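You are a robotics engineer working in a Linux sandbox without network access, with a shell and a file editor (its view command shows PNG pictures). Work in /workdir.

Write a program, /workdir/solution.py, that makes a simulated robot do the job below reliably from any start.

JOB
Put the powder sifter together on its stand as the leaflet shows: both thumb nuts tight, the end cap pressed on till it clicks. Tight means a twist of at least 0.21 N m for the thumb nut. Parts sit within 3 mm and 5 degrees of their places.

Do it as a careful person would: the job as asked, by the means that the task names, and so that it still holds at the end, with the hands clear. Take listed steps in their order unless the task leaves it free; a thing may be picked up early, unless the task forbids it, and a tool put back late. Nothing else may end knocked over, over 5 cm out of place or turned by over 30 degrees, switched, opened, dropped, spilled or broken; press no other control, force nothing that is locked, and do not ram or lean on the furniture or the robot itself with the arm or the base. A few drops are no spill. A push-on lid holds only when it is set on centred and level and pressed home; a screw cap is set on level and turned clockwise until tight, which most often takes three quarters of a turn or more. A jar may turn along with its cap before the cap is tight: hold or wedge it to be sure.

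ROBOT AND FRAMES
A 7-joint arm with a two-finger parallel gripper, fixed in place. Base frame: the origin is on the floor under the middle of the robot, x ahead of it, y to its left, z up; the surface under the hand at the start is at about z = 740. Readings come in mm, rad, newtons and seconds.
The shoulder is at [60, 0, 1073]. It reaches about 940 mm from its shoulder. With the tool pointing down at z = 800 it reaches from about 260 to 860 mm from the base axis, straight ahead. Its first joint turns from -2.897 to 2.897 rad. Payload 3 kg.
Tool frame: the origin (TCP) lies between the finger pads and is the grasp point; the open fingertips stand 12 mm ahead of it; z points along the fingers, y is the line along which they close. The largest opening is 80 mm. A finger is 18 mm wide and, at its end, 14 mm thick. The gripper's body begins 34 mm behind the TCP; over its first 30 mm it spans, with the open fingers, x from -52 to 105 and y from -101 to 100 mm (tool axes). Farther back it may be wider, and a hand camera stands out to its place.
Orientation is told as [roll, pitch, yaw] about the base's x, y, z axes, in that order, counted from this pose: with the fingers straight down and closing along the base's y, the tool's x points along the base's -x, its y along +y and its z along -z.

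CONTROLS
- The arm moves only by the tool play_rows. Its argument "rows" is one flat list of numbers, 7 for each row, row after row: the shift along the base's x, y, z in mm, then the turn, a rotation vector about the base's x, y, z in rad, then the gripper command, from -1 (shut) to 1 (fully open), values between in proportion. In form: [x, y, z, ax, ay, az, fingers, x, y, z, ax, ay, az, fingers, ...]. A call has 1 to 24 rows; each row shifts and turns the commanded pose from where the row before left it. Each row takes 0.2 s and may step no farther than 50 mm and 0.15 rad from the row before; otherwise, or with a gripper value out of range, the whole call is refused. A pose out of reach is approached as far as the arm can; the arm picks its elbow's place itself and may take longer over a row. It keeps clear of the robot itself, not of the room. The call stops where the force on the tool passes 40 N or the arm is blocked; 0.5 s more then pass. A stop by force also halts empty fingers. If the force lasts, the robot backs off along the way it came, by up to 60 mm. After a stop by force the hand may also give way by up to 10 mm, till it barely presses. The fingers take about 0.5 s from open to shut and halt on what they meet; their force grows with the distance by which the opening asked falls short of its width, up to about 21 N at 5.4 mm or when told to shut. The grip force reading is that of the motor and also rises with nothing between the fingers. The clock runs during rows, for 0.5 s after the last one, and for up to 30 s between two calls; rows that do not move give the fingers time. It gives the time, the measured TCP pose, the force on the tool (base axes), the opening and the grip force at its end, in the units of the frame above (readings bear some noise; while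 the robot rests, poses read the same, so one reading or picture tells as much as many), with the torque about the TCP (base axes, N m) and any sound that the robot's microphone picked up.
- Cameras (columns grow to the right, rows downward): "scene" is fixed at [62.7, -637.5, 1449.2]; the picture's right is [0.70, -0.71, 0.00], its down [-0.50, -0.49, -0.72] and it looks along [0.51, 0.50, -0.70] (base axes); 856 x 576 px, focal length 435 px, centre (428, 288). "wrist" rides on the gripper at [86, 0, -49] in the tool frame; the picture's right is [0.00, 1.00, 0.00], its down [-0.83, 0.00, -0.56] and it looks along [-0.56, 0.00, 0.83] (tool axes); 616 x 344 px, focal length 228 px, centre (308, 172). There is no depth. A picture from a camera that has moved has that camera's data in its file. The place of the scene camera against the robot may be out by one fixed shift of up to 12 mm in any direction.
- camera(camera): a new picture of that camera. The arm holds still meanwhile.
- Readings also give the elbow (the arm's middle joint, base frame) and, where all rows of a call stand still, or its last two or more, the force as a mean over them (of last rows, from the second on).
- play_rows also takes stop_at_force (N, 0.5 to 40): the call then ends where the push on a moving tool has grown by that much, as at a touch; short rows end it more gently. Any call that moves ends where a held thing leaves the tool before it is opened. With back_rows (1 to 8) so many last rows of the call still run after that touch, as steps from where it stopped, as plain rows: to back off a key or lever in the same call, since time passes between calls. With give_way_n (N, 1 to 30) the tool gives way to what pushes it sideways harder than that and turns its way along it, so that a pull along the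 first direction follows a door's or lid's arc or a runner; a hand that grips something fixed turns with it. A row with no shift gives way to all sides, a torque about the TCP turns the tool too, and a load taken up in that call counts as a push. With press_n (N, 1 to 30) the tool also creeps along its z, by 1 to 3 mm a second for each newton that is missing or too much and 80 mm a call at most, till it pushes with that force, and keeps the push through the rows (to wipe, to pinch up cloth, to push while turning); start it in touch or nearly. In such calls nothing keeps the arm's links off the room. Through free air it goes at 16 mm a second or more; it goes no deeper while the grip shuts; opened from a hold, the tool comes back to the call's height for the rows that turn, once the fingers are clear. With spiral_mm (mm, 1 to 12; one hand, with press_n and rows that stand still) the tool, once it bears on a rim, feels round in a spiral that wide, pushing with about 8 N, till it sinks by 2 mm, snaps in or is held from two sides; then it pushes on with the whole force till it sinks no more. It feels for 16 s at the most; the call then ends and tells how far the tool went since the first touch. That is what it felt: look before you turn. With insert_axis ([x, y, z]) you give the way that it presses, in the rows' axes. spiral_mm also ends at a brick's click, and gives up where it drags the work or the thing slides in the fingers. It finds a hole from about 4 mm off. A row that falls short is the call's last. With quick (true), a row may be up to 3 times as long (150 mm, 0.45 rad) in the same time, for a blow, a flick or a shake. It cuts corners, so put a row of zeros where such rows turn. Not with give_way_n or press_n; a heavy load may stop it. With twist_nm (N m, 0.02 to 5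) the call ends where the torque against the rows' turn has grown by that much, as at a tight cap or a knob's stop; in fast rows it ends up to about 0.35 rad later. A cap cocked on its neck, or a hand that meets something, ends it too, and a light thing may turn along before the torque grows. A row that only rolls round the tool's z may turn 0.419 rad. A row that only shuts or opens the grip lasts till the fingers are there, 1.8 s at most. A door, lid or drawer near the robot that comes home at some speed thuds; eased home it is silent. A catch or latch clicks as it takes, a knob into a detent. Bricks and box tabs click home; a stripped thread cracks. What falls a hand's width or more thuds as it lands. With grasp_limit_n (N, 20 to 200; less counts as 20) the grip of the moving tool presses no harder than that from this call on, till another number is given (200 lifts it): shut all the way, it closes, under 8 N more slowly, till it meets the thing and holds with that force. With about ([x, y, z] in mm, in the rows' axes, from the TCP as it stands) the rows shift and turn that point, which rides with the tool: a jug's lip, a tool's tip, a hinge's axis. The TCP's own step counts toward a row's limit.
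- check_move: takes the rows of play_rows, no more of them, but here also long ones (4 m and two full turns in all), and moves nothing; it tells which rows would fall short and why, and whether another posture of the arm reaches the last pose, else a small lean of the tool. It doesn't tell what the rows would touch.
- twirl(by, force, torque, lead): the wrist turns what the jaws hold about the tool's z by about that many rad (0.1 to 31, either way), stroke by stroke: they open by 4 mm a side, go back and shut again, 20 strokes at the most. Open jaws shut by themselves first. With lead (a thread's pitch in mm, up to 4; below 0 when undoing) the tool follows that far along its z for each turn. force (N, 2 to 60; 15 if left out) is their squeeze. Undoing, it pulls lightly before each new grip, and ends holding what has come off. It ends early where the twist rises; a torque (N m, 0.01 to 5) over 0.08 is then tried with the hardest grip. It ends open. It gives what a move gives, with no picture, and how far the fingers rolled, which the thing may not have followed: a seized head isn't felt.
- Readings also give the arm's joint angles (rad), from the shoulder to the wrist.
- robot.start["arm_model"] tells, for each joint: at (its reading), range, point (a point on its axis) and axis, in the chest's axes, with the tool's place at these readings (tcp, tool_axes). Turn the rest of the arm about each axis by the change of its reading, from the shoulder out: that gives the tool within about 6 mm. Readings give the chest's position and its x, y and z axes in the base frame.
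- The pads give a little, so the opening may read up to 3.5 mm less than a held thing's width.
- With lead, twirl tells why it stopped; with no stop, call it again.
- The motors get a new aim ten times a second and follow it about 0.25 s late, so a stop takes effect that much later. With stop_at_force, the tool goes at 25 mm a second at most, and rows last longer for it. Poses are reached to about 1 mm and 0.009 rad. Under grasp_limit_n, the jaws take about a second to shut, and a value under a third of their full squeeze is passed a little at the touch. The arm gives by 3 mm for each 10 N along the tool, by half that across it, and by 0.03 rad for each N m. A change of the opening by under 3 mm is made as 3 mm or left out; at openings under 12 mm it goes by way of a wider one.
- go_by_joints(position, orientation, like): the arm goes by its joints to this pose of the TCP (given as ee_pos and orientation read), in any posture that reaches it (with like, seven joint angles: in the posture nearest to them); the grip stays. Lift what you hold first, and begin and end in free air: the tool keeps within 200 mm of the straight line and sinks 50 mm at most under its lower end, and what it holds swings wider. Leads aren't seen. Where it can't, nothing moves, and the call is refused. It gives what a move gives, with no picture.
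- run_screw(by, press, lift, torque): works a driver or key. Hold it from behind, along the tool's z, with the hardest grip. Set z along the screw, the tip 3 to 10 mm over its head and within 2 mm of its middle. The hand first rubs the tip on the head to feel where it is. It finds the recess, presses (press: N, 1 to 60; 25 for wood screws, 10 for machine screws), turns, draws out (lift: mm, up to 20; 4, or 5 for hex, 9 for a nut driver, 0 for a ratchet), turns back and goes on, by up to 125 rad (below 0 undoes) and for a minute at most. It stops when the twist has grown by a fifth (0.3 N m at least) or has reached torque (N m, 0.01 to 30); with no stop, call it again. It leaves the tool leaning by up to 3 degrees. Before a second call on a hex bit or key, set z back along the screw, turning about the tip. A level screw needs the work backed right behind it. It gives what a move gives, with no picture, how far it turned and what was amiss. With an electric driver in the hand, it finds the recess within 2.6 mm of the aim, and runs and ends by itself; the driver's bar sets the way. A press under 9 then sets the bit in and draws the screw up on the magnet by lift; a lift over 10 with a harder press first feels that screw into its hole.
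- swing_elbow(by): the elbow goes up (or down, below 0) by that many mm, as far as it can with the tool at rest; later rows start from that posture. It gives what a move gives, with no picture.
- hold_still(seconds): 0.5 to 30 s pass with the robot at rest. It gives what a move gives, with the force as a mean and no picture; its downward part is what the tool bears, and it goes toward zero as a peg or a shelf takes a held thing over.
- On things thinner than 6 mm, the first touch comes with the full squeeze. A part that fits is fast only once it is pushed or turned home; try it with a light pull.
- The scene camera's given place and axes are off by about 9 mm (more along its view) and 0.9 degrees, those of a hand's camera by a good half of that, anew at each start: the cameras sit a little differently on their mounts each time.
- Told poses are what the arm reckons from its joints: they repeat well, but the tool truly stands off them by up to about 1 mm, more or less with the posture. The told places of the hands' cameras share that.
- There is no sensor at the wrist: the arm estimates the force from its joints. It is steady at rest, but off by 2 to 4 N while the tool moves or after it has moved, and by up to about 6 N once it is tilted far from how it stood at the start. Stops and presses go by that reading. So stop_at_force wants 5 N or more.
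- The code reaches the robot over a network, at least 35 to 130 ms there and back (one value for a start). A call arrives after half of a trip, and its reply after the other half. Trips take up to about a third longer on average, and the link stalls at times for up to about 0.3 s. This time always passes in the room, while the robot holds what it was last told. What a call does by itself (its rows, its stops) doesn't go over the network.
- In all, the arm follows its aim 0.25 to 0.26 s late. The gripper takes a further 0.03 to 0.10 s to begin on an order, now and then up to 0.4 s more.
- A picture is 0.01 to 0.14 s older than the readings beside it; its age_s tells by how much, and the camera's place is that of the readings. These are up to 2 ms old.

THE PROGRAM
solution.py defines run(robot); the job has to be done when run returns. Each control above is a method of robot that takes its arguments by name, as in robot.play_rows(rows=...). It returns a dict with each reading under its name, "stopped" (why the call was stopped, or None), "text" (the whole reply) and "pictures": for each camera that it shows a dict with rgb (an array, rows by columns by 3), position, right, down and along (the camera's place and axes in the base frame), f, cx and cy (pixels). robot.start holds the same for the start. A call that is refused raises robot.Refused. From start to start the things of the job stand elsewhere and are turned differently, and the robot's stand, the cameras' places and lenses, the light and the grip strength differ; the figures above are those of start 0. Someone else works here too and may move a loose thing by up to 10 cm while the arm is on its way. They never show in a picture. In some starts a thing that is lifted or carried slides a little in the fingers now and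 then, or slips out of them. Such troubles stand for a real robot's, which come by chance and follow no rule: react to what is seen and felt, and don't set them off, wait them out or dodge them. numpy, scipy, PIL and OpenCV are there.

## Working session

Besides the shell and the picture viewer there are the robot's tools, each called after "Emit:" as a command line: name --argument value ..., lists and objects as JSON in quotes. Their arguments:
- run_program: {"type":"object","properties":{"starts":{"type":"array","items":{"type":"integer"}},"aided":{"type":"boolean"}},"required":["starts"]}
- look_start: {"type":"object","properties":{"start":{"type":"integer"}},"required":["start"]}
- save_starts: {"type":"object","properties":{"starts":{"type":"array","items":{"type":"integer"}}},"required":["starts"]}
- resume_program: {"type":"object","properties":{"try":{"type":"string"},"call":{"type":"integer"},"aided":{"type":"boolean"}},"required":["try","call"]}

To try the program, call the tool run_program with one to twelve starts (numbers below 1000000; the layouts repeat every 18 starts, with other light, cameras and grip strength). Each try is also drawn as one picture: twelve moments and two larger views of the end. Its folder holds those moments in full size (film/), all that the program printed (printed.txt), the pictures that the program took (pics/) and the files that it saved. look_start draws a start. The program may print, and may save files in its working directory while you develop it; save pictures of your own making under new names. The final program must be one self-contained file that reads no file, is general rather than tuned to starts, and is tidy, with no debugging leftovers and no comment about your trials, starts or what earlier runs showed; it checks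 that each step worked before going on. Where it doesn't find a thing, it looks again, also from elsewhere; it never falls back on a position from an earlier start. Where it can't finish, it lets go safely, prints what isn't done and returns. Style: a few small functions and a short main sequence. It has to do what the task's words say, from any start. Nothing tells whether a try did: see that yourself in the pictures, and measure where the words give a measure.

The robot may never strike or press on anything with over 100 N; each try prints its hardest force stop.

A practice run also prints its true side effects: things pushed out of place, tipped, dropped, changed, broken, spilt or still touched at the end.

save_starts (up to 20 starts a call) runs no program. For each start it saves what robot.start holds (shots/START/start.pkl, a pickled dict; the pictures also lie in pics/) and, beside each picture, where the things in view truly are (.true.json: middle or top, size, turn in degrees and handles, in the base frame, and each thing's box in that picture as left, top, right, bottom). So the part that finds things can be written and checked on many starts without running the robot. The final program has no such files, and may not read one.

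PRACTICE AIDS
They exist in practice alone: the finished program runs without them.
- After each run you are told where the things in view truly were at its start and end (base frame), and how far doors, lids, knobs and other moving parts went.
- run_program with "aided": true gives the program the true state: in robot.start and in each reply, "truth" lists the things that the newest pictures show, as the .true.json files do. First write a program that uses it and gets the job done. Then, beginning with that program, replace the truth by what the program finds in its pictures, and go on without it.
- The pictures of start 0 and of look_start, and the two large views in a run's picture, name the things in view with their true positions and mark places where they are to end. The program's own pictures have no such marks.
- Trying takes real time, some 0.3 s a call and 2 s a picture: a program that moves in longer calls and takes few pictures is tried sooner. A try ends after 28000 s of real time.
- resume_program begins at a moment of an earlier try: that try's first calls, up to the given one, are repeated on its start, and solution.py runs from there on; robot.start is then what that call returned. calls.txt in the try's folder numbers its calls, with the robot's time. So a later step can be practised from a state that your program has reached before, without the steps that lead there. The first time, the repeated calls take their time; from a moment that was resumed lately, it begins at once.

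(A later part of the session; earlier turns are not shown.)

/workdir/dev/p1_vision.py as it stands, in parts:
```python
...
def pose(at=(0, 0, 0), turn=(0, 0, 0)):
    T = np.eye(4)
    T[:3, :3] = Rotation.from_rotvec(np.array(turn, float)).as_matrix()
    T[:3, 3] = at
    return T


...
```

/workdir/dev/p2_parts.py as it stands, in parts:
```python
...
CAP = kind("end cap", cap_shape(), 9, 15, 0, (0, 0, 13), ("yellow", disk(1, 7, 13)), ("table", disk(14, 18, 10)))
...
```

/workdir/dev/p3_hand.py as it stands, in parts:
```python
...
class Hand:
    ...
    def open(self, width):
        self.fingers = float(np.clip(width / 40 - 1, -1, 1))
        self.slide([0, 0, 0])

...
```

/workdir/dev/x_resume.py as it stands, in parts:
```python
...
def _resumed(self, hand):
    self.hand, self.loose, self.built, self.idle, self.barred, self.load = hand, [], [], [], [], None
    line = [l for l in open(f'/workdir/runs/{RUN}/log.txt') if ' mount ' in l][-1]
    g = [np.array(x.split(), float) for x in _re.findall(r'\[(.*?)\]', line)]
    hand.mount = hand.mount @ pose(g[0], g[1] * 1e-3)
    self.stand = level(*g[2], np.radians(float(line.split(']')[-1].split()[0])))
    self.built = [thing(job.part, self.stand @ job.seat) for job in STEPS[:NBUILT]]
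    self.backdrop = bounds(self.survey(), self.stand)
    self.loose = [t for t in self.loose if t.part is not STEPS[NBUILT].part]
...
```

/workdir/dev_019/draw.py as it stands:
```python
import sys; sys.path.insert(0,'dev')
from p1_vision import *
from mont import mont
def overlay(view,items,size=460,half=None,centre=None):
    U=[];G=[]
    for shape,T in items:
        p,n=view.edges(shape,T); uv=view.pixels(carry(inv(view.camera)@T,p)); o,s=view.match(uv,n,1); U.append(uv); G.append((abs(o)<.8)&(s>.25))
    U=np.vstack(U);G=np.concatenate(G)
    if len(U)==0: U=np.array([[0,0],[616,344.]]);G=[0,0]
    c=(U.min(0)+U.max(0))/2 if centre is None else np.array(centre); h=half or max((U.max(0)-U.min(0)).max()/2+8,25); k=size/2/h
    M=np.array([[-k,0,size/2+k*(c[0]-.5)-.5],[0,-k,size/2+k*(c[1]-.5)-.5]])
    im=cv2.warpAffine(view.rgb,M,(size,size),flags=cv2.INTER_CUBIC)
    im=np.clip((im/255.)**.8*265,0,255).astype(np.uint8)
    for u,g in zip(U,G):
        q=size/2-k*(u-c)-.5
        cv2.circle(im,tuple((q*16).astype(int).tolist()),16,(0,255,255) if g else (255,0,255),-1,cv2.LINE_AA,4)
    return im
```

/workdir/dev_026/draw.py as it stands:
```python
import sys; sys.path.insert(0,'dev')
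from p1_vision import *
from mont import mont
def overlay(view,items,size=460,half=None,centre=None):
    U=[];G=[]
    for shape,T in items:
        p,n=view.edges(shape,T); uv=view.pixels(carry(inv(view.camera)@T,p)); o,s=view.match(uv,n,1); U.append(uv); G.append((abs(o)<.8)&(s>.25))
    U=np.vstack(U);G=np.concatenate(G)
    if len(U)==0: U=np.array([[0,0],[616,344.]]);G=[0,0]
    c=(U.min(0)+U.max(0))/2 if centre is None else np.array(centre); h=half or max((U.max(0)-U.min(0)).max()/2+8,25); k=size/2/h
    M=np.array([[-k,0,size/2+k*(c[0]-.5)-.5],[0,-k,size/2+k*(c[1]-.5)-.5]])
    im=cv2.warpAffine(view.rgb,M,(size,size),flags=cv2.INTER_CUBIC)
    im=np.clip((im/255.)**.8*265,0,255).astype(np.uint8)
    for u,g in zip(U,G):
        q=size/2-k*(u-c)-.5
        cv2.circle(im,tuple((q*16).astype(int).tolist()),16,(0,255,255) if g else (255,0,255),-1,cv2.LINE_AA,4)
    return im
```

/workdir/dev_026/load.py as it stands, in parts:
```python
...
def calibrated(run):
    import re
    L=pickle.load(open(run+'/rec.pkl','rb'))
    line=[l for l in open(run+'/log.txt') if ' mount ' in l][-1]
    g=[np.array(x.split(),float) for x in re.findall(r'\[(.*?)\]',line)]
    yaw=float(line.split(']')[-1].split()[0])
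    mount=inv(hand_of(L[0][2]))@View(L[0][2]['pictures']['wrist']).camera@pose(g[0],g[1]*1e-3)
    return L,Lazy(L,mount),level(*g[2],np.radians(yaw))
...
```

```bash
cd /workdir; cat dev/p2_parts.py; cat dev/p4_calib.py
```

```text
# ---------------------------------------------------------------- the parts (origin: middle of the underside)

TABLE_Z, BASE_TOP, POST_X, STUD_TOP = 740.0, 12.0, 80.0, 192.0


def stand_shape():
    shape = Shape(3.0).box((-99.5, -49.5, 0), (99.5, 49.5, 11.5))
    shape.lathe([(34.3, 12), (34.3, 18), (30.3, 18), (28.6, 15), (28.6, 12)], rings=(1, 2, 3))
    post = [(9.4, 12), (9.4, 105), (6.5, 105), (6.5, 164.4), (3.9, 164.4), (3.9, 191), (2.9, STUD_TOP), (0, STUD_TOP)]
    for x in (-POST_X, POST_X):
        shape.lathe(post, rings=(1, 3, 6), flanks=(0, 2, 4), x=x)
    return shape


def cradle_shape():
    shape = Shape().lathe([(37.4, 0), (47, 0), (47, 12), (37.7, 12), (36.7, 10.9), (36.7, 1)], rings=(0, 3, 4))
    for side in (-1, 1):
        shape.box((66 * side - 27, -11.7, 0.4), (66 * side + 27, 11.7, 11.6), edges=False).ring(7.4, 11.6, POST_X * side)
        for z, rounded in ((0, 0.4), (12, 11.6)):
            shape.ring(47, z, arc=np.pi / 2 * side + np.array([-1.31, 1.31]))
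            shape.line(*[(x * side, y, rounded) for x, y in ((45.5, -11.7), (92.7, -11.7), (92.7, 11.7), (45.5, 11.7))])
    return shape


def cup_shape():
    return Shape().lathe([(0, 0), (27.5, 0), (27.5, 60), (26.1, 60), (26.1, 2), (0, 2)], rings=(1, 2, 3), flanks=(1,))


def hopper_shape():
    profile = [(22.3, 0), (35.8, 15.6), (35.8, 29), (43.1, 29), (43.1, 72), (41, 72), (41, 32), (33.5, 32), (20, 0)]
    return Shape().lathe(profile, rings=(0, 1, 3, 4, 5), flanks=(0, 1, 3))


def disc_shape():
    profile = [(0, 0), (39, 0), (39, 5), (35, 5), (9, 5), (4, 5), (4, 36.6), (2.6, 38), (0, 38)]
    return Shape(1.5).lathe(profile, rings=(1, 2, 3, 4, 7), flanks=(5,))


def paddle_shape():
    shape = Shape(1.2).lathe([(8, 0), (8, 38.5), (5.1, 38.5), (5.1, 51.6), (0, 51.6)], rings=(0, 1, 3), flanks=(0, 2))
    shape.box((-36.9, -1.5, 1), (36.9, 1.5, 12.8)).box((-3.4, -3.4, 51.6), (3.4, 3.4, 63.7))
    return shape.lathe([(3, 63.7), (3, 71), (2, 72), (0, 72)], rings=(2,), flanks=(0,))


def bar_shape():
    shape = Shape(0.8).ring(4.6, 11.8, -POST_X).ring(4.6, 11.8, POST_X).ring(5.7, 11.8)
    shape.spacing = 3.0
    return shape.box((-93, -12, 0), (93, 12, 11.8))


def nut_shape():
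    profile = [(8.5, 0), (8.5, 6.1), (14.4, 6.1), (13.6, 15.8), (8.7, 16), (7.4, 16), (4.1, 16), (4.1, 0)]
    return Shape(1.0).lathe(profile, rings=(0, 2, 3, 4, 5, 6), flanks=(0, 2))


def crank_shape():
    shape = Shape(1.2).box((-11, -10.9, 0), (53, 10.9, 11.6))
    shape.line(*[(x, y, 11.6) for x, y in ((4, 4), (-4, 4), (-4, -4), (4, -4), (4, 4))])
    return shape.lathe([(7, 12), (8, 14), (8, 36), (5.7, 39), (0, 39)], flanks=(1,), x=42)


def cap_shape():
    return Shape(0.8).lathe([(3.3, 7), (3.3, 0), (9.1, 0), (9.1, 13), (5, 14.5), (0, 15)], rings=(1, 2, 3), flanks=(2,))


def disk(r0, r1, z, x=0.0):
    """Points spread over a level annulus."""
    r, a = np.meshgrid(np.linspace(r0, r1, 3), np.arange(24) * np.pi / 12)
    return np.c_[x + (r * np.cos(a)).ravel(), (r * np.sin(a)).ravel(), np.full(r.size, z)]


def strip(x0, x1, y0, y1, z):
    """Points spread over a level rectangle."""
    x, y = np.meshgrid(np.linspace(x0, x1, 24), np.linspace(y0, y1, 3))
    return np.c_[x.ravel(), y.ravel(), np.full(x.size, z)]


def sides(length, gap, z=0.0, x=0.0):
    """Points along both sides of a part that lies along x."""
    return np.vstack([strip(x - length / 2, x + length / 2, side * gap, side * (gap + 4), z)[::2] for side in (-1, 1)])


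def kind(name, shape, radius, height, period, key, *patches, foot=0.0):
    """period: the turn after which it looks the same (0: round); key: a point in its first colour patch."""
    return SimpleNamespace(name=name, shape=shape, radius=radius, height=height, period=period,
                           cloud=shape.cloud(), key=np.array(key, float), patches=patches, foot=foot)


STAND = kind("stand", stand_shape(), 112, STUD_TOP, np.pi, (0, 42, 12),
             ("black", sides(190, 40, 12)), ("black", disk(2, 18, 12)), ("table", sides(200, 64)),
             ("table", np.vstack([sides(12, 30, x=x) for x in (-118, 118)])))
CUP = kind("catch cup", cup_shape(), 28, 60, 0, (0, 0, 60), ("grey", disk(6, 23, 60)), ("table", disk(33, 38, 60)))
CRADLE = kind("hopper cradle", cradle_shape(), 94, 12, np.pi, (56, 0, 12), ("red", disk(40, 44, 12)),
              ("red", strip(50, 90, -9, 9, 12)), ("red", strip(-90, -50, -9, 9, 12)), ("table", disk(5, 22, 0)))
HOPPER = kind("sifter hopper", hopper_shape(), 43, 72, 0, (38, 0, 72),
              ("beige", disk(30, 41, 72)), ("table", disk(48, 54, 72)))
DISC = kind("sieve disc", disc_shape(), 39, 38, 0, (0, 0, 5), ("grey", disk(12, 37, 5)), ("table", disk(45, 50, 2)))
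PADDLE = kind("sifter paddle", paddle_shape(), 42, 72, np.pi, (0, 0, 20),
              ("blue", strip(-34, 34, 0, 0, 8)), ("blue", disk(0, 3, 22)), ("wood", sides(50, 20)), foot=12.0)
BAR = kind("bridge bar", bar_shape(), 94, 12, np.pi, (12, 0, 12), ("red", strip(-90, -10, -8, 8, 12)),
           ("red", strip(10, 90, -8, 8, 12)), ("table", sides(170, 24, 4)))
NUT = kind("thumb nut", nut_shape(), 15, 16, 0, (6, 0, 16),
           ("brass", disk(5, 6.5, 16)), ("black", disk(10.5, 12.5, 16)), ("table", disk(20, 24, 12)))
CRANK = kind("sifter crank", crank_shape(), 54, 39, 2 * np.pi, (12, 0, 12),
             ("blue", strip(-9, 26, -8, 8, 12)), ("wood", disk(0, 4, 32, 42)), ("table", sides(56, 20, 4, 20)))
BLOCK = kind("peg block", Shape().box((-30, -30, -12), (30, 30, 0)).lathe([(4, 0), (4, 16)], flanks=(0,)), 43, 16,
             np.pi / 2, (0, 0, 0), ("wood", sides(50, 20)))
CAP = kind("end cap", cap_shape(), 9, 15, 0, (0, 0, 13), ("yellow", disk(1, 7, 13)), ("table", disk(14, 18, 10)))


# ---------------------------------------------------------------- finding parts

def grid(*axes):
    return np.stack(np.meshgrid(*axes, indexing="ij"), -1).reshape(-1, len(axes))


def span(half, step):
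    return np.arange(-round(half / step), round(half / step) + 1) * step


def levels(places):
    """Level poses for rows of x, y, z, yaw."""
    poses = np.tile(np.eye(4), (len(places), 1, 1))
    poses[:, :3, :3] = Rotation.from_rotvec(np.outer(places[:, 3], UP)).as_matrix()
    poses[:, :3, 3] = places[:, :3]
    return poses


def colour_match(view, part, poses):
    """How well the picture has the part's colours, for each pose."""
    local = (inv(view.camera) @ poses).astype(np.float32)
    score = np.ones(len(poses))
    for colour, points in part.patches:
        alive = np.flatnonzero(score > 0.05)
        spots = points.astype(np.float32) @ local[alive, :3, :3].transpose(0, 2, 1) + local[alive, None, :3, 3]
        uv = view.pixels(spots)
        inside = view.inside(uv)
        score[alive] *= (sample(view.colour(colour), uv) * inside).sum(1) / np.maximum(inside.sum(1), 0.5 * len(points))
    return score


def shows(view, part, T):
    """Whether one of the part's own colours is seen where it should be."""
    return any(sample(view.colour(colour), view.pixels(carry(inv(view.camera) @ T, points))).mean() > 0.1
               for colour, points in part.patches if colour != "table")


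def candidates(view, part, around, reach, most):
    """Level poses near around (x, y, table height) at which the part's colours show, with their scores."""
    step = np.clip(part.radius / 12, 2, 5)
    spots = grid(span(reach, step), span(reach, step), [part.foot + part.key[2]]) + around
    spots = spots[sample(view.colour(part.patches[0][0]), view.pixels(carry(inv(view.camera), spots))) > 0.4]
    yaws = np.arange(0, 2 * np.pi, 1.6 * step / part.radius) if part.period else [0.0]
    spots = spots[::len(spots) * len(yaws) // 150000 + 1]
    if not len(spots):
        return []
    poses = levels(np.c_[np.repeat(spots, len(yaws), 0), np.tile(yaws, len(spots))]) @ pose(-part.key)
    scores = np.concatenate([colour_match(view, part, chunk) for chunk in np.array_split(poses, len(poses) // 30000 + 1)])
    found = []
    while len(found) < most and scores.max() > 0.12:
        found.append((scores.max(), poses[scores.argmax()]))
        scores[norm(poses[:, :2, 3] - found[-1][1][:2, 3], axis=1) < min(1.5 * part.radius, 50)] = 0
    return found


def fit_level(views, part, T, reach=6.0, rise=0.3):
    """The level pose near T whose edges fit the pictures best, and the share of the edges that was found."""
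    turn = 1.0 / part.radius if part.period else 0.0
    step = max(reach / 6, 0.5)
    yaws = span(reach, 1.5 * step) * turn if part.period else [0.0]
    poses = T @ levels(grid(span(reach, step), span(reach, step), [0.0], yaws))
    T = poses[likeness(views, part.shape, poses, 1.0).argmax()]
    if part is BAR:
        poses = T @ levels(grid(span(5 * reach, 0.7), [0.0], [0.0], [0.0]))
        T = poses[likeness(views, part.shape, poses, 1.0).argmax()]
    x, share = refine(lambda x: [(view, part.shape, T @ level(*x)) for view in views],
                      np.zeros(4), (3, 3, rise, 3 * turn + 1e-6), (2, 1.5, 1, 1))
    return T @ level(*x), share


def fit_free(views, part, T, spread, reaches=(3, 2, 1.5, 1, 1)):
    """The same for any pose near T; spread tells how far it may be off, as 3 shifts and 3 turns."""
    x, share = refine(lambda x: [(view, part.shape, T @ pose(x[:3], x[3:])) for view in views], np.zeros(6), spread, reaches)
    return T @ pose(x[:3], x[3:]), share


def search(view, part, around, reach, most=4):
    """Where the picture shows the part standing on the table: (score, pose), best first."""
    found = []
    for colour, T in candidates(view, part, around, reach, most):
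        T, share = fit_level([view], part, T)
        found.append((share * np.sqrt(min(colour, colour_match(view, part, T[None])[0])), T))
    return sorted(found, key=lambda f: -f[0])


# How a part may come to rest after a fall: roll and pitch in degrees, and its height over the table.
RESTS = {
    CUP.name: [(roll, 0, 0) for roll in (0, 12, 78, 90, 102, 180)],
    CRADLE.name: [(0, 0, 0), (0, 8, 0), (8, 0, 0)],
    HOPPER.name: [(roll, 0, 0) for roll in (0, 25, 50, 65, 90, 180)],
    DISC.name: [(0, 0, 0), (12, 0, 0), (138, 0, 0)],
    PADDLE.name: [(0, 0, 0), (0, 0, PADDLE.foot), (90, 0, 0), (98, 0, 0)],
    BAR.name: [(0, 0, 0), (0, 6, 0), (90, 0, 0)],
    NUT.name: [(roll, 0, 0) for roll in (0, 46, 90, 180)],
    CRANK.name: [(0, 0, 0), (97, 0, 0), (-97, 0, 0), (0, 150, 0)],
    CAP.name: [(roll, 0, 0) for roll in (0, 90, 180)],
}
OPEN_ENDS = {CUP.name: CUP.height, CAP.name: 0}


def resting(part, T, height):
    """The pose, raised or lowered till the part's lowest point is at that height."""
    return pose((height - carry(T, part.cloud)[:, 2].min()) * UP) @ T


def hollowness(views, part, T):
    """How much darker the open end of the cup, or the bore of the cap, looks than the closed end."""
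    def brightness(view, spots):
        return np.percentile(sample(view.tint, view.pixels(carry(inv(view.camera) @ T, spots)))[:, 2], 20)

    total = 0.0
    for view, z in product(views, (0, part.height)):
        face = disk(0, 0.7 * part.radius, z)
        sight = view.camera[:3, 3] - carry(T, face[0])
        facing = max(np.sign(z - 1) * sight @ T[:3, 2] / norm(sight), 0) * view.clear(carry(T, face)).all()
        if part is CAP:
            darkness = brightness(view, disk(5, 7.5, z)) - brightness(view, disk(0, 3, z)) - 0.25
        else:
            darkness = 0.45 * abs(T[2, 2]) - 0.9 - brightness(view, face)
        total += facing * darkness * (1 if z == OPEN_ENDS[part.name] else -1)
    return total


def fit_fallen(views, part, around):
    """The pose of a part that lies any way up near around (x, y, table height), and the share of its edges found."""
    masks = [cv2.GaussianBlur(view.colour(part.patches[0][0]) + 1 - view.colour("table"), (0, 0), 1.5) / 2 for view in views]
    middle = part.cloud.mean(0)
    core = (middle + 0.93 * (part.cloud - middle))[::len(part.cloud) // 80 + 1]

    def filled(poses):
        local = [inv(view.camera) @ poses for view in views]
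        return np.mean([sample(mask, view.pixels(core @ T[:, :3, :3].transpose(0, 2, 1) + T[:, None, :3, 3])).mean(1)
                        for view, mask, T in zip(views, masks, local)], axis=0)

    def best_near(T, reach, step, blur):
        poses = levels(grid(span(reach, step), span(reach, step), [0], [0])) @ T
        scores = likeness(views, part.shape, poses, blur) + 0.5 * filled(poses)
        return scores.max(), poses[scores.argmax()]

    rough, fitted = [], []
    for roll, pitch, lift in RESTS[part.name]:
        for yaw in np.arange(0, 2 * np.pi, min(5 / part.radius, 0.26)) if part.period or roll % 180 else [0]:
            T = level(*around, yaw) @ pose(turn=np.radians((roll, pitch, 0))) @ pose(-middle)
            rough.append(best_near(resting(part, T, around[2] + lift), 15 + part.radius / 5, 2.5, 2.0))
    for _, T in sorted(rough, key=lambda f: -f[0])[:16]:
        T, share = fit_free(views, part, best_near(T, 3, 1, 1.0)[1], (2, 2, 2, 0.05, 0.05, 0.05))
        count = sum(len(view.edges(part.shape, T)[0]) for view in views)
        fitted.append(((share - 0.4) * count * filled(T[None])[0], T, share))
    _, T, share = max(fitted, key=lambda f: f[0])
    if part.name in OPEN_ENDS and hollowness(views, part, T) < 0:
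        T = fit_free(views, part, T @ pose((0, 0, part.height), (np.pi, 0, 0)), (2, 2, 2, 0.02, 0.02, 0.02))[0]
    return T, share


# ---------------------------------------------------------------- calibration on the stand

def sight_stand(view, guess):
    """Where a camera that is not yet calibrated sees the stand, or None."""
    for _, T in candidates(view, STAND, guess[:3, 3], 70, 1):
        T = T @ level(yaw=np.pi * (T[:3, 0] @ guess[:3, 0] < 0))
        sight = (T[:3, 3] - view.camera[:3, 3]) / (view.camera[2, 3] - T[2, 3])
        for wide, deep, step in ((12, 20, 2.0), (3, 5, 0.8)):
            places = grid(span(wide, step), span(wide, step), span(deep, 2 * step), span(wide / 160, step / 120))
            places[:, :2] -= np.outer(places[:, 2], T[:2, :2].T @ sight[:2])
            poses = T @ levels(places)
            T = poses[likeness([view], STAND.shape, poses, 0.7 * step).argmax()]
        T, share = fit_free([view], STAND, T, (5, 5, 5, 0.02, 0.02, 0.02))
        if share > 0.45:
            return T
    return None


def solve_mount(sightings, guess):
    """How the camera sits off its told place, and the stand's pose, from (view, pose seen) pairs.

    The unknowns are 6 numbers for the camera, 4 for the stand and 6 for the small error of each hand pose.
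    """
    marks = grid([-90, 90], [-40, 40], [10, 120])
    spread = np.r_[10, 10, 10, 0.015, 0.015, 0.015, 50, 50, 1.0, 0.2, np.tile(np.repeat([0.3, 0.0015], 3), len(sightings))]

    def seen(x):
        errors = x[10:].reshape(-1, 6)
        cameras = [view.hand @ pose(e[:3], e[3:]) @ inv(view.hand) @ view.camera @ pose(x[:3], x[3:6])
                   for (view, _), e in zip(sightings, errors)]
        return [(view, STAND.shape, view.camera @ inv(camera) @ guess @ level(*x[6:10]))
                for (view, _), camera in zip(sightings, cameras)]

    def misfit(x):
        apart = [carry(T, marks) - carry(sighted, marks) for (_, _, T), (_, sighted) in zip(seen(x), sightings)]
        return np.r_[np.ravel(apart), x / spread]

    x = least_squares(misfit, 0 * spread, x_scale=spread, loss="soft_l1").x
    x, share = refine(seen, x, spread, (2, 1.5, 1, 1, 1), 0 * x)
    return pose(x[:3], x[3:6]), guess @ level(*x[6:10]), share


def find_stand(hand):
    """A rough pose of the stand, its x axis to the robot's right."""
    views = [View(picture) for picture in hand.robot.start["pictures"].values()]
    start = hand.pose[:3, 3]
    for swing in (0.0, -0.7, -1.4, 0.7, None):
        found = [f for view in views for f in candidates(view, STAND, (0, 0, TABLE_Z), 900, 1)]
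        score, T = max(found, key=lambda f: f[0], default=(0, None))
        if score > 0.5:
            return T @ level(yaw=np.pi * (np.sin(yaw_of(T) - bearing(T[:3, 3])) > 0))
        if swing is not None:
            yaw = bearing(start) + swing
            hand.move(level(SHOULDER[0] + 430 * np.cos(yaw), 430 * np.sin(yaw), 1080, yaw))
            views = [hand.look()]
    raise Trouble("the stand is not to be seen")


def calibrate(hand, guess):
    """Looks at the stand from several sides, corrects the camera's mount and returns the stand's pose and the views."""
    out, sightings = yaw_of(guess) + np.pi / 2, []
    sides_seen = [(0, 290, 38), (-1.1, 300, 56), (0.5, 290, 85), (1.3, 300, 56), (2.8, 300, 56),
                  (2.0, 330, 56), (0.7, 330, 45), (-0.5, 330, 70)]
    for swing, distance, dip in sides_seen:
        hand.move(within_reach(looking_at(guess[:3, 3] + 70 * UP, out + swing, distance, np.radians(dip))))
        view = hand.look()
        seen = sight_stand(view, guess)
        if seen is not None:
            sightings.append((view, seen))
        if len(sightings) >= 5:
            error, stand, share = solve_mount(sightings, guess)
            note("mount", error[:3, 3], 1e3 * turn_of(error), stand[:3, 3], np.degrees(yaw_of(stand)), share)
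            if share > 0.6:
                hand.mount = hand.mount @ error
                for view, _ in sightings:
                    view.camera = view.camera @ error
                return stand, [view for view, _ in sightings]
    raise Trouble("the hand camera could not be calibrated on the stand")
```

```bash
cd /workdir; cat > /tmp/c155.py <<'E'
exec(open('/workdir/dev/load.py').read())
L,V,stand=calibrated('runs/032_start155')
ims=[]
for c in (278,281,287,289,292,323):
    v=V[c]
    held=pose((-0.2,0.2,-14))
    ims.append(overlay(v,[(CAP.shape,v.hand@held)],size=420,half=55))
im=np.vstack([np.hstack(ims[:3]),np.hstack(ims[3:])])
cv2.imwrite('/tmp/c155.png',im[...,::-1])
E
python3 /tmp/c155.py
```

```text
(no output)
```

View /tmp/c155.png

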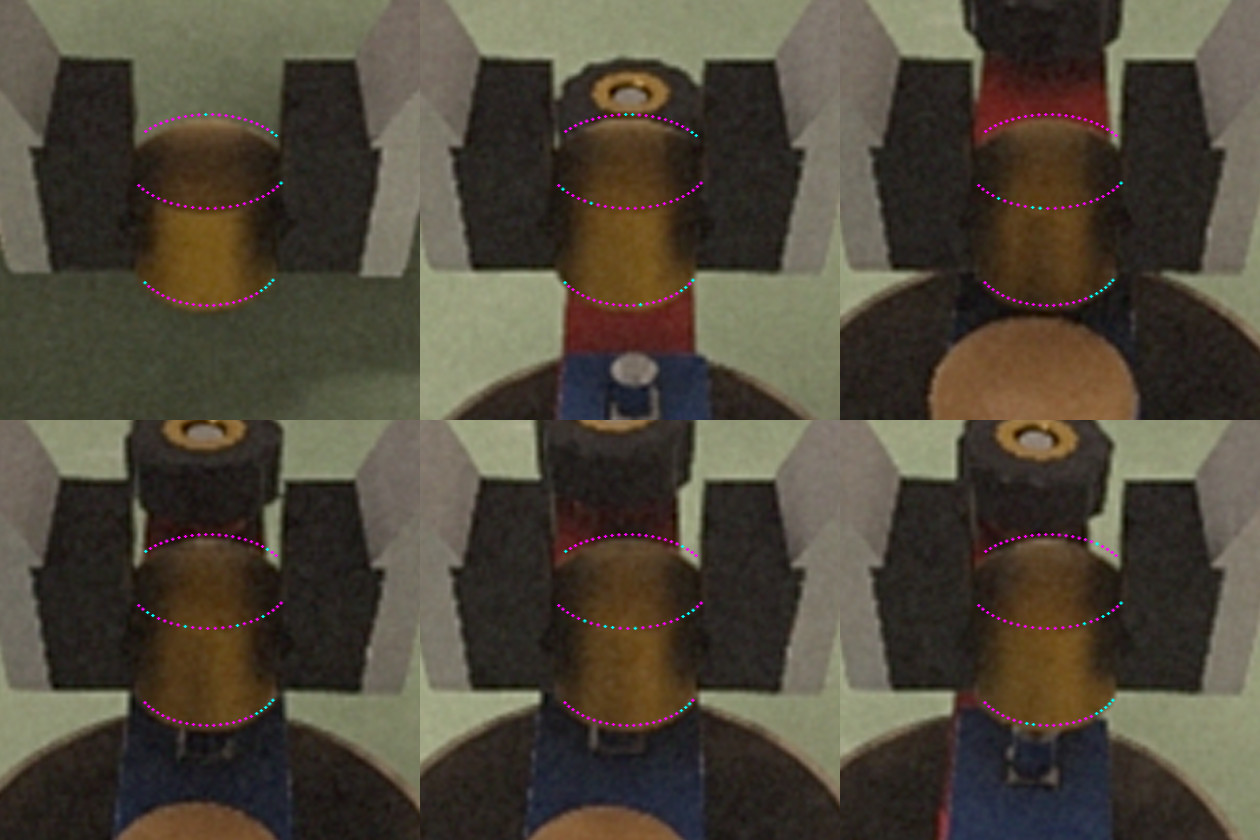

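```bash
cd /workdir; grep -H -E "SUNK|SLID" runs/0{15,16,17,18,19,20,21,22,23,24,25,26,27,28,29,30,31,32}_*/log.txt 2>/dev/null | sed 's/runs\///; s/\/log.txt//' | cut -c1-120 | head -90; echo; grep -H "no stop" runs/0[23]*/log.txt | grep lowered | cut -c1-140 | head -40
```

```text
015_start61: 84   held [-0.0 1.2 0.2] [0.1 -0.2 -0.1] [0.0 1.1 -0.1] [0.4 -0.0 0.0] 0.70 0.91 3.50 SLID
015_start62: 61   held [-0.3 0.3 0.0] [-0.1 0.0 0.1] [-0.2 0.3 -1.5] [0.0 -0.1 0.1] 0.13 0.64 10.20 SLID
015_start62: 76   held [-0.3 0.1 0.1] [-0.7 -0.1 -0.7] [-0.2 0.1 0.2] [-0.8 -0.1 -0.9] 0.49 0.66 10.20 SLID
015_start62: 89   held [-0.9 0.2 -0.3] [0.2 -0.1 0.4] [-0.6 0.0 -0.5] [0.2 -0.7 -0.4] 0.49 0.67 10.50 SLID
015_start62:118   held [0.4 -0.1 0.2] [-0.0 0.2 -0.1] [-0.4 0.1 0.3] [-0.1 1.1 1.3] 0.47 0.76 10.50 SLID
015_start62:120   held [-0.3 0.2 -0.1] [0.2 -0.0 0.1] [0.3 -0.3 -1.8] [0.6 -1.4 -0.1] 0.22 0.59 10.50 SLID
015_start62:126   held [0.2 -0.1 0.0] [-0.0 -0.0 -0.0] [-0.5 0.2 1.7] [-0.3 0.2 1.7] 0.10 0.78 10.20 SLID
015_start62:187   held [-0.0 1.0 0.1] [0.1 -0.1 -0.0] [0.1 0.9 -0.2] [0.3 0.1 0.3] 0.64 0.92 3.40 SLID
015_start62:293   held [-0.2 0.2 -0.1] [0.0 -0.0 0.0] [0.1 0.4 -0.5] [0.0 -0.0 0.0] 0.47 0.63 27.50 SLID
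015_start62:296   held [-0.5 -0.1 -0.2] [0.0 -0.0 0.0] [0.2 -0.3 -1.4] [0.0 0.1 0.0] 0.26 0.64 27.50 SLID
015_start62:315   held [0.0 -0.3 -0.1] [-0.0 -0.0 -0.2] [0.7 -0.1 -1.2] [0.0 0.3 -0.1] 0.51 0.80 21.10 SLID
015_start62:335   held [-0.1 0.1 -0.1] [-0.0 0.0 0.0] [0.3 0.2 -0.5] [0.0 0.3 0.0] 0.59 0.87 16.30 SLID
015_start62:337   held [-0.4 -0.3 -0.2] [0.0 0.0 0.0] [-0.1 -0.1 -1.1] [-0.0 -0.0 0.0] 0.43 0.56 16.30 SLID
015_start63: 72   held [-0.1 1.1 0.2] [-0.0 0.1 -0.4] [-0.1 1.0 -0.1] [0.2 -0.2 -0.4] 0.63 0.93 3.40 SLID
015_start63:163   held [-0.6 -0.0 -0.4] [0.0 0.0 0.0] [-0.1 -0.0 -0.9] [0.0 -0.0 -0.0] 0.41 0.57 27.50 SLID
015_start63:202   held [0.1 0.0 0.1] [0.1 0.0 -0.0] [-0.1 0.0 0.6] [0.1 -0.3 -0.1] 0.80 0.94 21.20 SLID
015_start64: 40   held [-0.1 0.2 -0.2] [-0.3 0.0 -0.0] [3.8 0.3 -10.4] [-0.1 1.1 -0.2] 0.15 0.25 10.30 SLID
015_start64: 44   held [-0.3 -0.1 -0.1] [0.0 0.0 0.2] [-6.6 0.7 13.2] [-0.2 6.8 -1.2] 0.10 0.24 10.30 SLID
015_start64: 58   held [0.2 -0.2 0.1] [0.0 0.0 -0.0] [0.4 -1.3 1.6] [0.3 0.1 0.2] 0.13 0.58 10.20 SLID
015_start65: 80   held [-0.2 0.9 0.1] [0.1 -0.2 -0.6] [-0.1 0.8 -0.3] [0.4 0.0 -0.3] 0.69 0.86 3.60 SLID
015_start65:143   held [-0.2 0.1 -0.1] [-0.0 -0.0 0.1] [-0.1 -0.0 -0.6] [-0.0 0.2 0.0] 0.77 0.87 23.80 SLID
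015_start65:218   held [-0.3 -0.1 -0.2] [-0.0 -0.0 -0.0] [0.2 -0.0 -0.7] [-0.0 0.2 -0.0] 0.63 0.79 16.80 SLID
015_start66: 57   held [-0.2 0.4 -0.4] [0.1 0.1 0.1] [0.1 0.3 -0.9] [0.1 -0.2 0.3] 0.63 0.82 10.30 SLID
015_start66: 64   held [-0.4 -0.1 -0.2] [0.3 0.0 0.1] [-1.3 -0.1 -1.1] [-0.3 -0.6 0.5] 0.48 0.74 10.10 SLID
015_start66: 76   held [0.0 1.1 0.1] [0.2 -0.0 0.2] [0.0 1.1 0.2] [0.3 -0.1 0.2] 0.83 0.93 3.30 SLID
015_start67: 39   held [0.0 0.3 -0.2] [-0.1 -0.1 -0.0] [0.1 0.4 -0.6] [-0.1 -0.5 -0.0] 0.48 0.66 54.50 SLID
015_start67: 81   held [0.0 -0.2 -0.1] [0.3 0.1 0.2] [-0.1 1.2 -0.5] [-0.0 -0.1 -0.2] 0.25 0.77 3.50 SLID
015_start67: 83   held [-0.0 0.1 0.1] [-0.1 -0.0 -0.1] [-0.0 0.1 -8.8] [0.3 -0.0 -0.0] 0.23 0.83 3.20 SLID
015_start67:150   held [0.2 -0.1 -0.2] [-0.0 -0.1 -0.3] [0.4 0.3 -1.8] [-0.0 0.1 0.0] 0.54 0.80 23.80 SLID
015_start68: 31   held [-0.1 0.2 -0.3] [-0.0 -0.1 -0.0] [-0.0 0.2 -0.3] [-0.0 -0.3 0.0] 0.71 0.82 54.70 SLID
015_start68: 86   held [-0.0 0.2 -0.0] [0.1 -0.1 -0.1] [-0.0 1.1 -0.3] [0.2 -0.1 -0.1] 0.27 0.93 3.40 SLID
015_start68:211   held [0.2 0.5 0.1] [0.0 -0.0 -0.5] [-0.3 0.5 0.8] [-0.0 0.2 -0.3] 0.81 0.97 15.00 SLID
015_start69: 60   held [-0.0 0.3 -0.0] [0.0 0.1 0.0] [-0.2 0.3 -0.5] [-0.0 -0.1 0.0] 0.62 0.79 54.70 SLID
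015_start69: 79   held [-0.1 -0.2 0.1] [0.5 0.2 -0.1] [-0.2 -0.2 0.2] [1.1 0.2 -0.0] 0.50 0.91 10.60 SLID
015_start69: 91   held [-0.0 -0.0 -0.0] [0.0 -0.0 -0.1] [-0.0 1.1 -0.1] [0.3 -0.1 -0.0] 0.47 0.91 3.40 SLID
015_start69:135   held [0.0 -0.1 0.0] [-0.2 0.0 -0.4] [-0.0 -0.0 0.9] [-0.3 0.1 1.2] 0.57 0.74 9.10 SLID
015_start69:224   held [-0.2 0.5 -0.1] [0.0 0.0 0.3] [0.0 0.4 -0.8] [0.1 -0.1 -0.0] 0.81 0.94 15.20 SLID
015_start70: 39   held [0.1 0.2 -0.0] [0.2 0.1 0.0] [-0.6 0.5 -0.3] [0.0 -0.3 0.0] 0.44 0.70 54.20 SLID
015_start70: 62   held [-0.8 0.6 -0.1] [0.0 0.0 0.4] [-0.1 0.7 -0.3] [-0.1 -0.2 -0.8] 0.55 0.80 10.40 SLID
015_start70: 67   held [-0.0 0.2 0.2] [-0.1 0.2 0.2] [-0.1 0.2 0.7] [-0.8 -0.3 -0.1] 0.47 0.73 10.70 SLID
015_start70: 82   held [0.0 0.1 -0.3] [0.1 -0.2 0.1] [0.1 -0.0 -0.8] [-0.3 -0.3 0.2] 0.52 0.65 3.50 SLID
015_start71: 59   held [-0.3 -0.5 -0.3] [-0.1 0.1 -0.1] [0.2 -0.4 -0.4] [0.0 0.1 0.5] 0.78 0.90 10.50 SLID
015_start71: 80   held [-0.1 0.7 -0.1] [0.2 -0.1 -0.2] [-0.0 0.6 -0.2] [0.2 -0.1 -0.2] 0.80 0.90 3.40 SLID
016_start73: 48   held [-0.4 0.2 -0.3] [0.3 0.1 0.4] [-0.6 0.2 -0.9] [0.2 0.3 1.5] 0.50 0.62 10.10 SLID
016_start73: 60   held [0.0 0.9 -0.0] [-0.0 -0.1 -0.0] [0.1 0.8 -0.5] [0.3 -0.1 0.5] 0.61 0.93 3.10 SLID
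016_start73:108   held [-0.5 -0.1 -0.7] [-0.0 0.2 -0.1] [0.4 -0.1 -1.5] [-0.0 -0.1 -0.1] 0.83 1.00 23.40 SLID
016_start75: 29   held [0.3 0.1 0.0] [0.0 0.0 0.0] [0.1 0.1 -0.4] [-0.0 -0.9 -0.0] 0.54 0.81 54.20 SLID
016_start75:171   held [0.1 0.2 0.0] [0.0 0.0 0.0] [0.2 0.3 -0.1] [0.0 0.3 0.0] 0.72 0.83 16.70 SLID
016_start79: 67   held [0.0 1.0 0.1] [0.1 0.1 0.1] [0.1 0.9 -0.1] [0.2 0.2 0.2] 0.66 0.93 3.50 SLID
016_start79:151   held [0.4 -0.3 0.1] [-0.0 -0.0 -0.4] [0.0 -0.2 1.0] [-0.0 0.2 -0.1] 0.75 0.91 15.40 SLID
016_start80: 80   held [-0.1 1.0 0.0] [-0.1 -0.2 -0.5] [-0.1 1.2 -0.1] [0.3 -0.1 -0.2] 0.48 0.93 3.40 SLID
016_start82: 53   held [-0.0 0.1 -0.1] [-0.1 -0.0 -0.0] [0.7 -0.4 -2.6] [-0.1 -1.8 1.0] 0.16 0.35 10.40 SLID
016_start82: 66   held [-0.0 0.2 0.0] [-0.0 -0.1 -0.1] [0.5 1.0 0.4] [0.3 0.1 0.7] 0.34 0.68 3.50 SLID
016_start82:101   held [-0.0 0.0 0.0] [0.1 0.0 0.3] [0.0 0.0 -6.2] [-0.0 0.3 1.6] 0.23 0.88 9.00 SLID
017_start85:294   held [0.1 0.8 0.2] [-0.1 -0.1 0.4] [0.2 0.8 0.1] [0.3 -0.1 0.6] 0.62 0.87 3.40 SLID
020_start87: 95   held [-0.2 1.1 -0.0 0.1] [0.2 -0.1 -0.9 -0.0] 0.41 0.86 SUNK
020_start87:141   held [-0.1 1.2 0.0 0.2] [0.3 -0.1 -0.4 0.0] 0.75 0.91 SUNK
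020_start87:370   held [0.1 0.2 -0.0 -0.9] [0.0 0.1 -0.0 0.0] 0.38 0.60 SUNK
020_start87:414   held [-0.0 0.4 0.0 0.6] [-0.0 0.2 -0.2 -0.0] 0.85 0.97 SUNK
020_start87:438   held [0.0 0.3 0.0 -0.1] [0.0 0.3 0.0 0.0] 0.79 0.92 SUNK
020_start89: 90   held [0.7 -0.5 0.3 0.3] [0.1 0.3 -0.9 -0.0] 0.45 0.60 SUNK
020_start89:148   held [-0.3 -0.6 0.0 0.7] [1.0 -0.0 -0.4 -0.0] 0.43 0.84 SUNK
020_start89:208   held [0.0 0.9 -0.0 -0.8] [0.2 -0.1 0.1 -0.0] 0.29 0.92 SUNK
020_start90: 34   held [0.1 -0.0 -0.0 -0.4] [-0.1 -0.6 -0.0 -0.0] 0.55 0.73 SUNK
020_start90:115   held [-0.4 1.0 -0.1 -0.9] [-0.2 -0.3 -0.4 0.0] 0.72 0.93 SUNK
020_start90:136   held [0.6 0.9 -0.0 -0.2] [0.1 -0.1 0.1 0.0] 0.68 0.95 SLID
021_start91:156   held [1.2 -0.7 0.0 -0.0] [1.0 1.8 -0.1 -0.0] 0.55 0.68 SLID
021_start91:198   held [0.9 0.3 -0.0 -0.6] [-0.0 -0.3 0.3 1.0] 0.74 0.91 SLID
021_start91:217   held [0.0 1.0 -0.0 0.1] [0.2 -0.1 0.1 -0.0] 0.80 0.93 SUNK
021_start91:333   held [-0.4 0.2 0.0 0.6] [0.1 0.5 -0.3 -2.5] 0.68 0.83 SLID
021_start91:415   held [0.1 0.1 -0.0 -2.1] [0.0 -0.4 -0.0 -0.0] 0.35 0.92 SUNK
021_start92: 40   held [-0.5 -0.2 -0.0 0.1] [0.0 -0.8 -0.0 -0.0] 0.42 0.62 SUNK
021_start93: 83   held [0.9 -0.3 -0.0 -1.1] [-0.1 -0.0 0.0 2.2] 0.39 0.86 SLID
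021_start93:105   held [0.2 0.8 -0.0 0.1] [0.3 -0.0 0.8 0.0] 0.56 0.92 SUNK
021_start93:388   held [0.1 -0.0 -0.0 -9.3] [-0.0 0.3 -0.0 -0.0] 0.18 0.57 SUNK
021_start93:434   held [-0.1 -0.1 0.0 1.0] [0.0 -0.1 -0.0 0.0] 0.53 0.64 SUNK
022_start100: 29   held [-1.4 -0.3 -0.0 -0.9] [-0.0 -0.1 0.6 2.0] 0.37 0.94 SLID
022_start100: 67   held [1.0 -0.3 0.1 4.5] [0.2 0.8 0.4 0.0] 0.12 0.85 SUNK
022_start100:131   held [-2.3 -0.4 -0.0 -1.0] [-0.0 -0.1 1.0 2.9] 0.17 0.94 SLID
022_start100:209   held [2.3 0.1 -0.0 -0.8] [0.1 -0.4 0.8 2.0] 0.41 0.86 SLID
022_start100:230   held [0.2 0.1 -0.0 -0.6] [0.1 -0.3 0.0 0.0] 0.53 0.77 SUNK
022_start100:281   held [0.4 1.2 -0.0 0.1] [0.3 -0.7 0.1 0.0] 0.43 0.91 SLID
022_start95:144   held [1.0 -0.0 -0.0 -0.2] [-0.1 -0.1 -0.4 -1.4] 0.67 0.92 SLID
022_start95:166   held [1.3 1.2 -0.0 -0.1] [0.6 -0.0 0.3 0.0] 0.36 0.94 SLID
022_start95:168   held [-0.1 0.1 -0.0 -9.3] [0.2 -0.5 -0.5 -0.0] 0.30 0.93 SUNK
022_start95:202   held [0.4 0.4 -0.0 -13.8] [0.4 0.0 -0.8 -7.0] 0.26 0.90 SLID
022_start96: 39   held [-0.6 0.0 -0.0 -0.6] [0.0 -0.4 0.0 -0.0] 0.55 0.71 SUNK
022_start96: 85   held [1.2 0.9 0.0 0.3] [0.3 -0.0 0.3 0.0] 0.32 0.91 SLID
022_start96:130   held [-0.1 -0.0 0.0 1.1] [0.2 0.9 -0.1 -0.0] 0.71 0.85 SUNK
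022_start96:263   held [0.0 -0.1 0.0 0.5] [-0.0 0.2 0.0 0.0] 0.68 0.82 SUNK

runs/020_start87/log.txt: 82   lowered [0.2 0.1 90.9] [-0.5 -0.1 -0.4] [-2.2 -1.5 3.7] no stop
runs/020_start87/log.txt:253   lowered [0.4 0.3 19.3] [0.2 -0.9 -0.4] [-0.5 -0.9 1.9] no stop
runs/020_start90/log.txt: 60   lowered [0.2 0.1 91.0] [0.5 0.2 -0.4] [-3.8 1.0 5.3] no stop
runs/020_start90/log.txt:164   lowered [0.4 -0.1 44.2] [1.1 0.4 -0.3] [-2.0 -0.2 6.9] no stop
runs/022_start98/log.txt: 60   lowered [-0.2 0.0 90.7] [0.1 -0.9 -0.9] [0.5 0.3 3.6] no stop
runs/023_start103/log.txt: 34   lowered [-0.3 -0.1 9.9] [-0.1 -0.3 -0.1] [-0.1 -0.8 4.5] no stop
runs/024_start134/log.txt:112   lowered [0.2 -0.1 90.7] [-0.3 0.3 -0.5] [-1.2 -0.4 5.7] no stop
runs/026_start137/log.txt: 91   lowered [-0.2 -0.5 17.2] [-0.4 -0.1 -0.4] [0.5 -3.6 6.2] no stop
runs/026_start138/log.txt:108   lowered [0.2 -0.3 90.8] [-0.0 0.3 -0.4] [-0.5 -0.5 3.3] no stop
runs/026_start138/log.txt:194   lowered [-0.1 0.1 44.1] [0.7 0.1 -0.5] [-2.1 -2.0 6.2] no stop
runs/026_start148/log.txt: 47   lowered [-0.1 0.4 9.5] [-0.0 0.4 -0.2] [1.2 -1.3 5.3] no stop
runs/026_start148/log.txt:172   lowered [0.4 0.3 35.7] [0.6 0.3 -1.1] [2.9 -0.7 5.7] no stop
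runs/027_start135/log.txt: 72   lowered [-0.4 0.2 90.9] [0.1 0.1 -0.9] [1.6 0.0 4.1] no stop
runs/027_start148/log.txt: 93   lowered [0.1 0.4 17.3] [1.0 0.2 -1.0] [1.2 -0.6 5.0] no stop
runs/027_start148/log.txt:132   lowered [0.0 -0.4 35.8] [0.2 -1.0 -0.6] [0.0 -1.9 5.6] no stop
runs/028_start140/log.txt:293   lowered [-0.5 0.1 20.2] [0.4 0.1 -3.3] [-3.0 -1.5 0.2] no stop
runs/028_start140/log.txt:422   lowered [3.5 1.5 13.1] [3.7 1.5 12.9] [-1.3 -2.0 -2.3] no stop
runs/028_start140/log.txt:431   lowered [3.8 2.8 17.7] [4.9 2.1 10.2] [-2.2 0.7 -1.2] no stop
runs/028_start140/log.txt:440   lowered [4.8 1.0 14.4] [3.7 0.7 7.2] [-3.6 0.7 1.7] no stop
runs/028_start140/log.txt:449   lowered [5.8 1.4 11.5] [7.0 1.7 6.9] [-1.8 -0.2 0.3] no stop
runs/028_start140/log.txt:458   lowered [3.5 0.0 11.9] [3.7 -0.3 11.6] [-3.1 -0.5 -1.9] no stop
runs/028_start140/log.txt:467   lowered [3.9 0.6 15.2] [4.7 0.4 8.2] [-2.0 -0.5 -1.5] no stop
runs/028_start140/log.txt:476   lowered [3.3 1.5 12.8] [4.5 1.0 -1.5] [-1.4 0.0 1.3] no stop
runs/028_start140/log.txt:538   lowered [2.7 -3.5 -3.1] [2.7 -3.5 -3.1] [-0.2 0.2 1.0] no stop
runs/028_start140/log.txt:545   lowered [3.4 -1.0 -3.9] [3.4 -1.0 -3.9] [-0.5 -1.3 1.2] no stop
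runs/028_start140/log.txt:551   lowered [1.8 -3.8 -18.0] [1.8 -3.8 -18.0] [-0.8 1.4 0.7] no stop
runs/028_start140/log.txt:557   lowered [3.5 -4.0 -2.0] [3.4 -3.9 -5.6] [0.4 0.9 1.4] no stop
runs/028_start140/log.txt:565   lowered [1.1 -1.3 -1.6] [1.1 -1.3 -4.7] [-0.5 0.4 -1.1] no stop
runs/030_start140/log.txt:167   lowered [-0.2 -0.2 36.5] [-0.7 0.1 0.2] [-0.3 -1.2 7.0] no stop
runs/032_start150/log.txt:116   lowered [0.1 0.0 36.0] [-0.2 1.0 -0.9] [0.3 0.1 5.0] no stop
runs/032_start154/log.txt: 46   lowered [0.1 -0.4 20.3] [-0.9 -0.5 -0.8] [1.7 -0.3 3.9] no stop
runs/032_start155/log.txt:291   lowered [-0.3 -1.3 13.8] [0.1 -1.5 -4.5] [-0.4 -1.7 0.3] no stop
runs/032_start155/log.txt:299   lowered [0.1 -1.3 13.8] [0.2 -1.4 -4.8] [-0.7 0.7 1.6] no stop
runs/032_start155/log.txt:306   lowered [-1.7 -1.0 13.9] [-1.8 -1.5 -4.7] [-0.8 -2.0 1.6] no stop
runs/032_start155/log.txt:315   lowered [-2.1 -0.2 13.9] [-2.2 0.2 -4.6] [-0.6 -1.2 2.2] no stop
runs/032_start155/log.txt:320   lowered [-2.9 -2.0 13.6] [-2.6 -1.3 -4.3] [-2.1 -0.1 1.5] no stop
runs/032_start155/log.txt:326   lowered [-0.7 1.0 14.5] [-0.7 0.5 -3.8] [-0.7 0.1 1.5] no stop
runs/032_start157/log.txt: 70   lowered [0.2 -0.0 90.8] [-0.3 -0.4 -0.4] [-1.5 -0.9 3.7] no stop
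```

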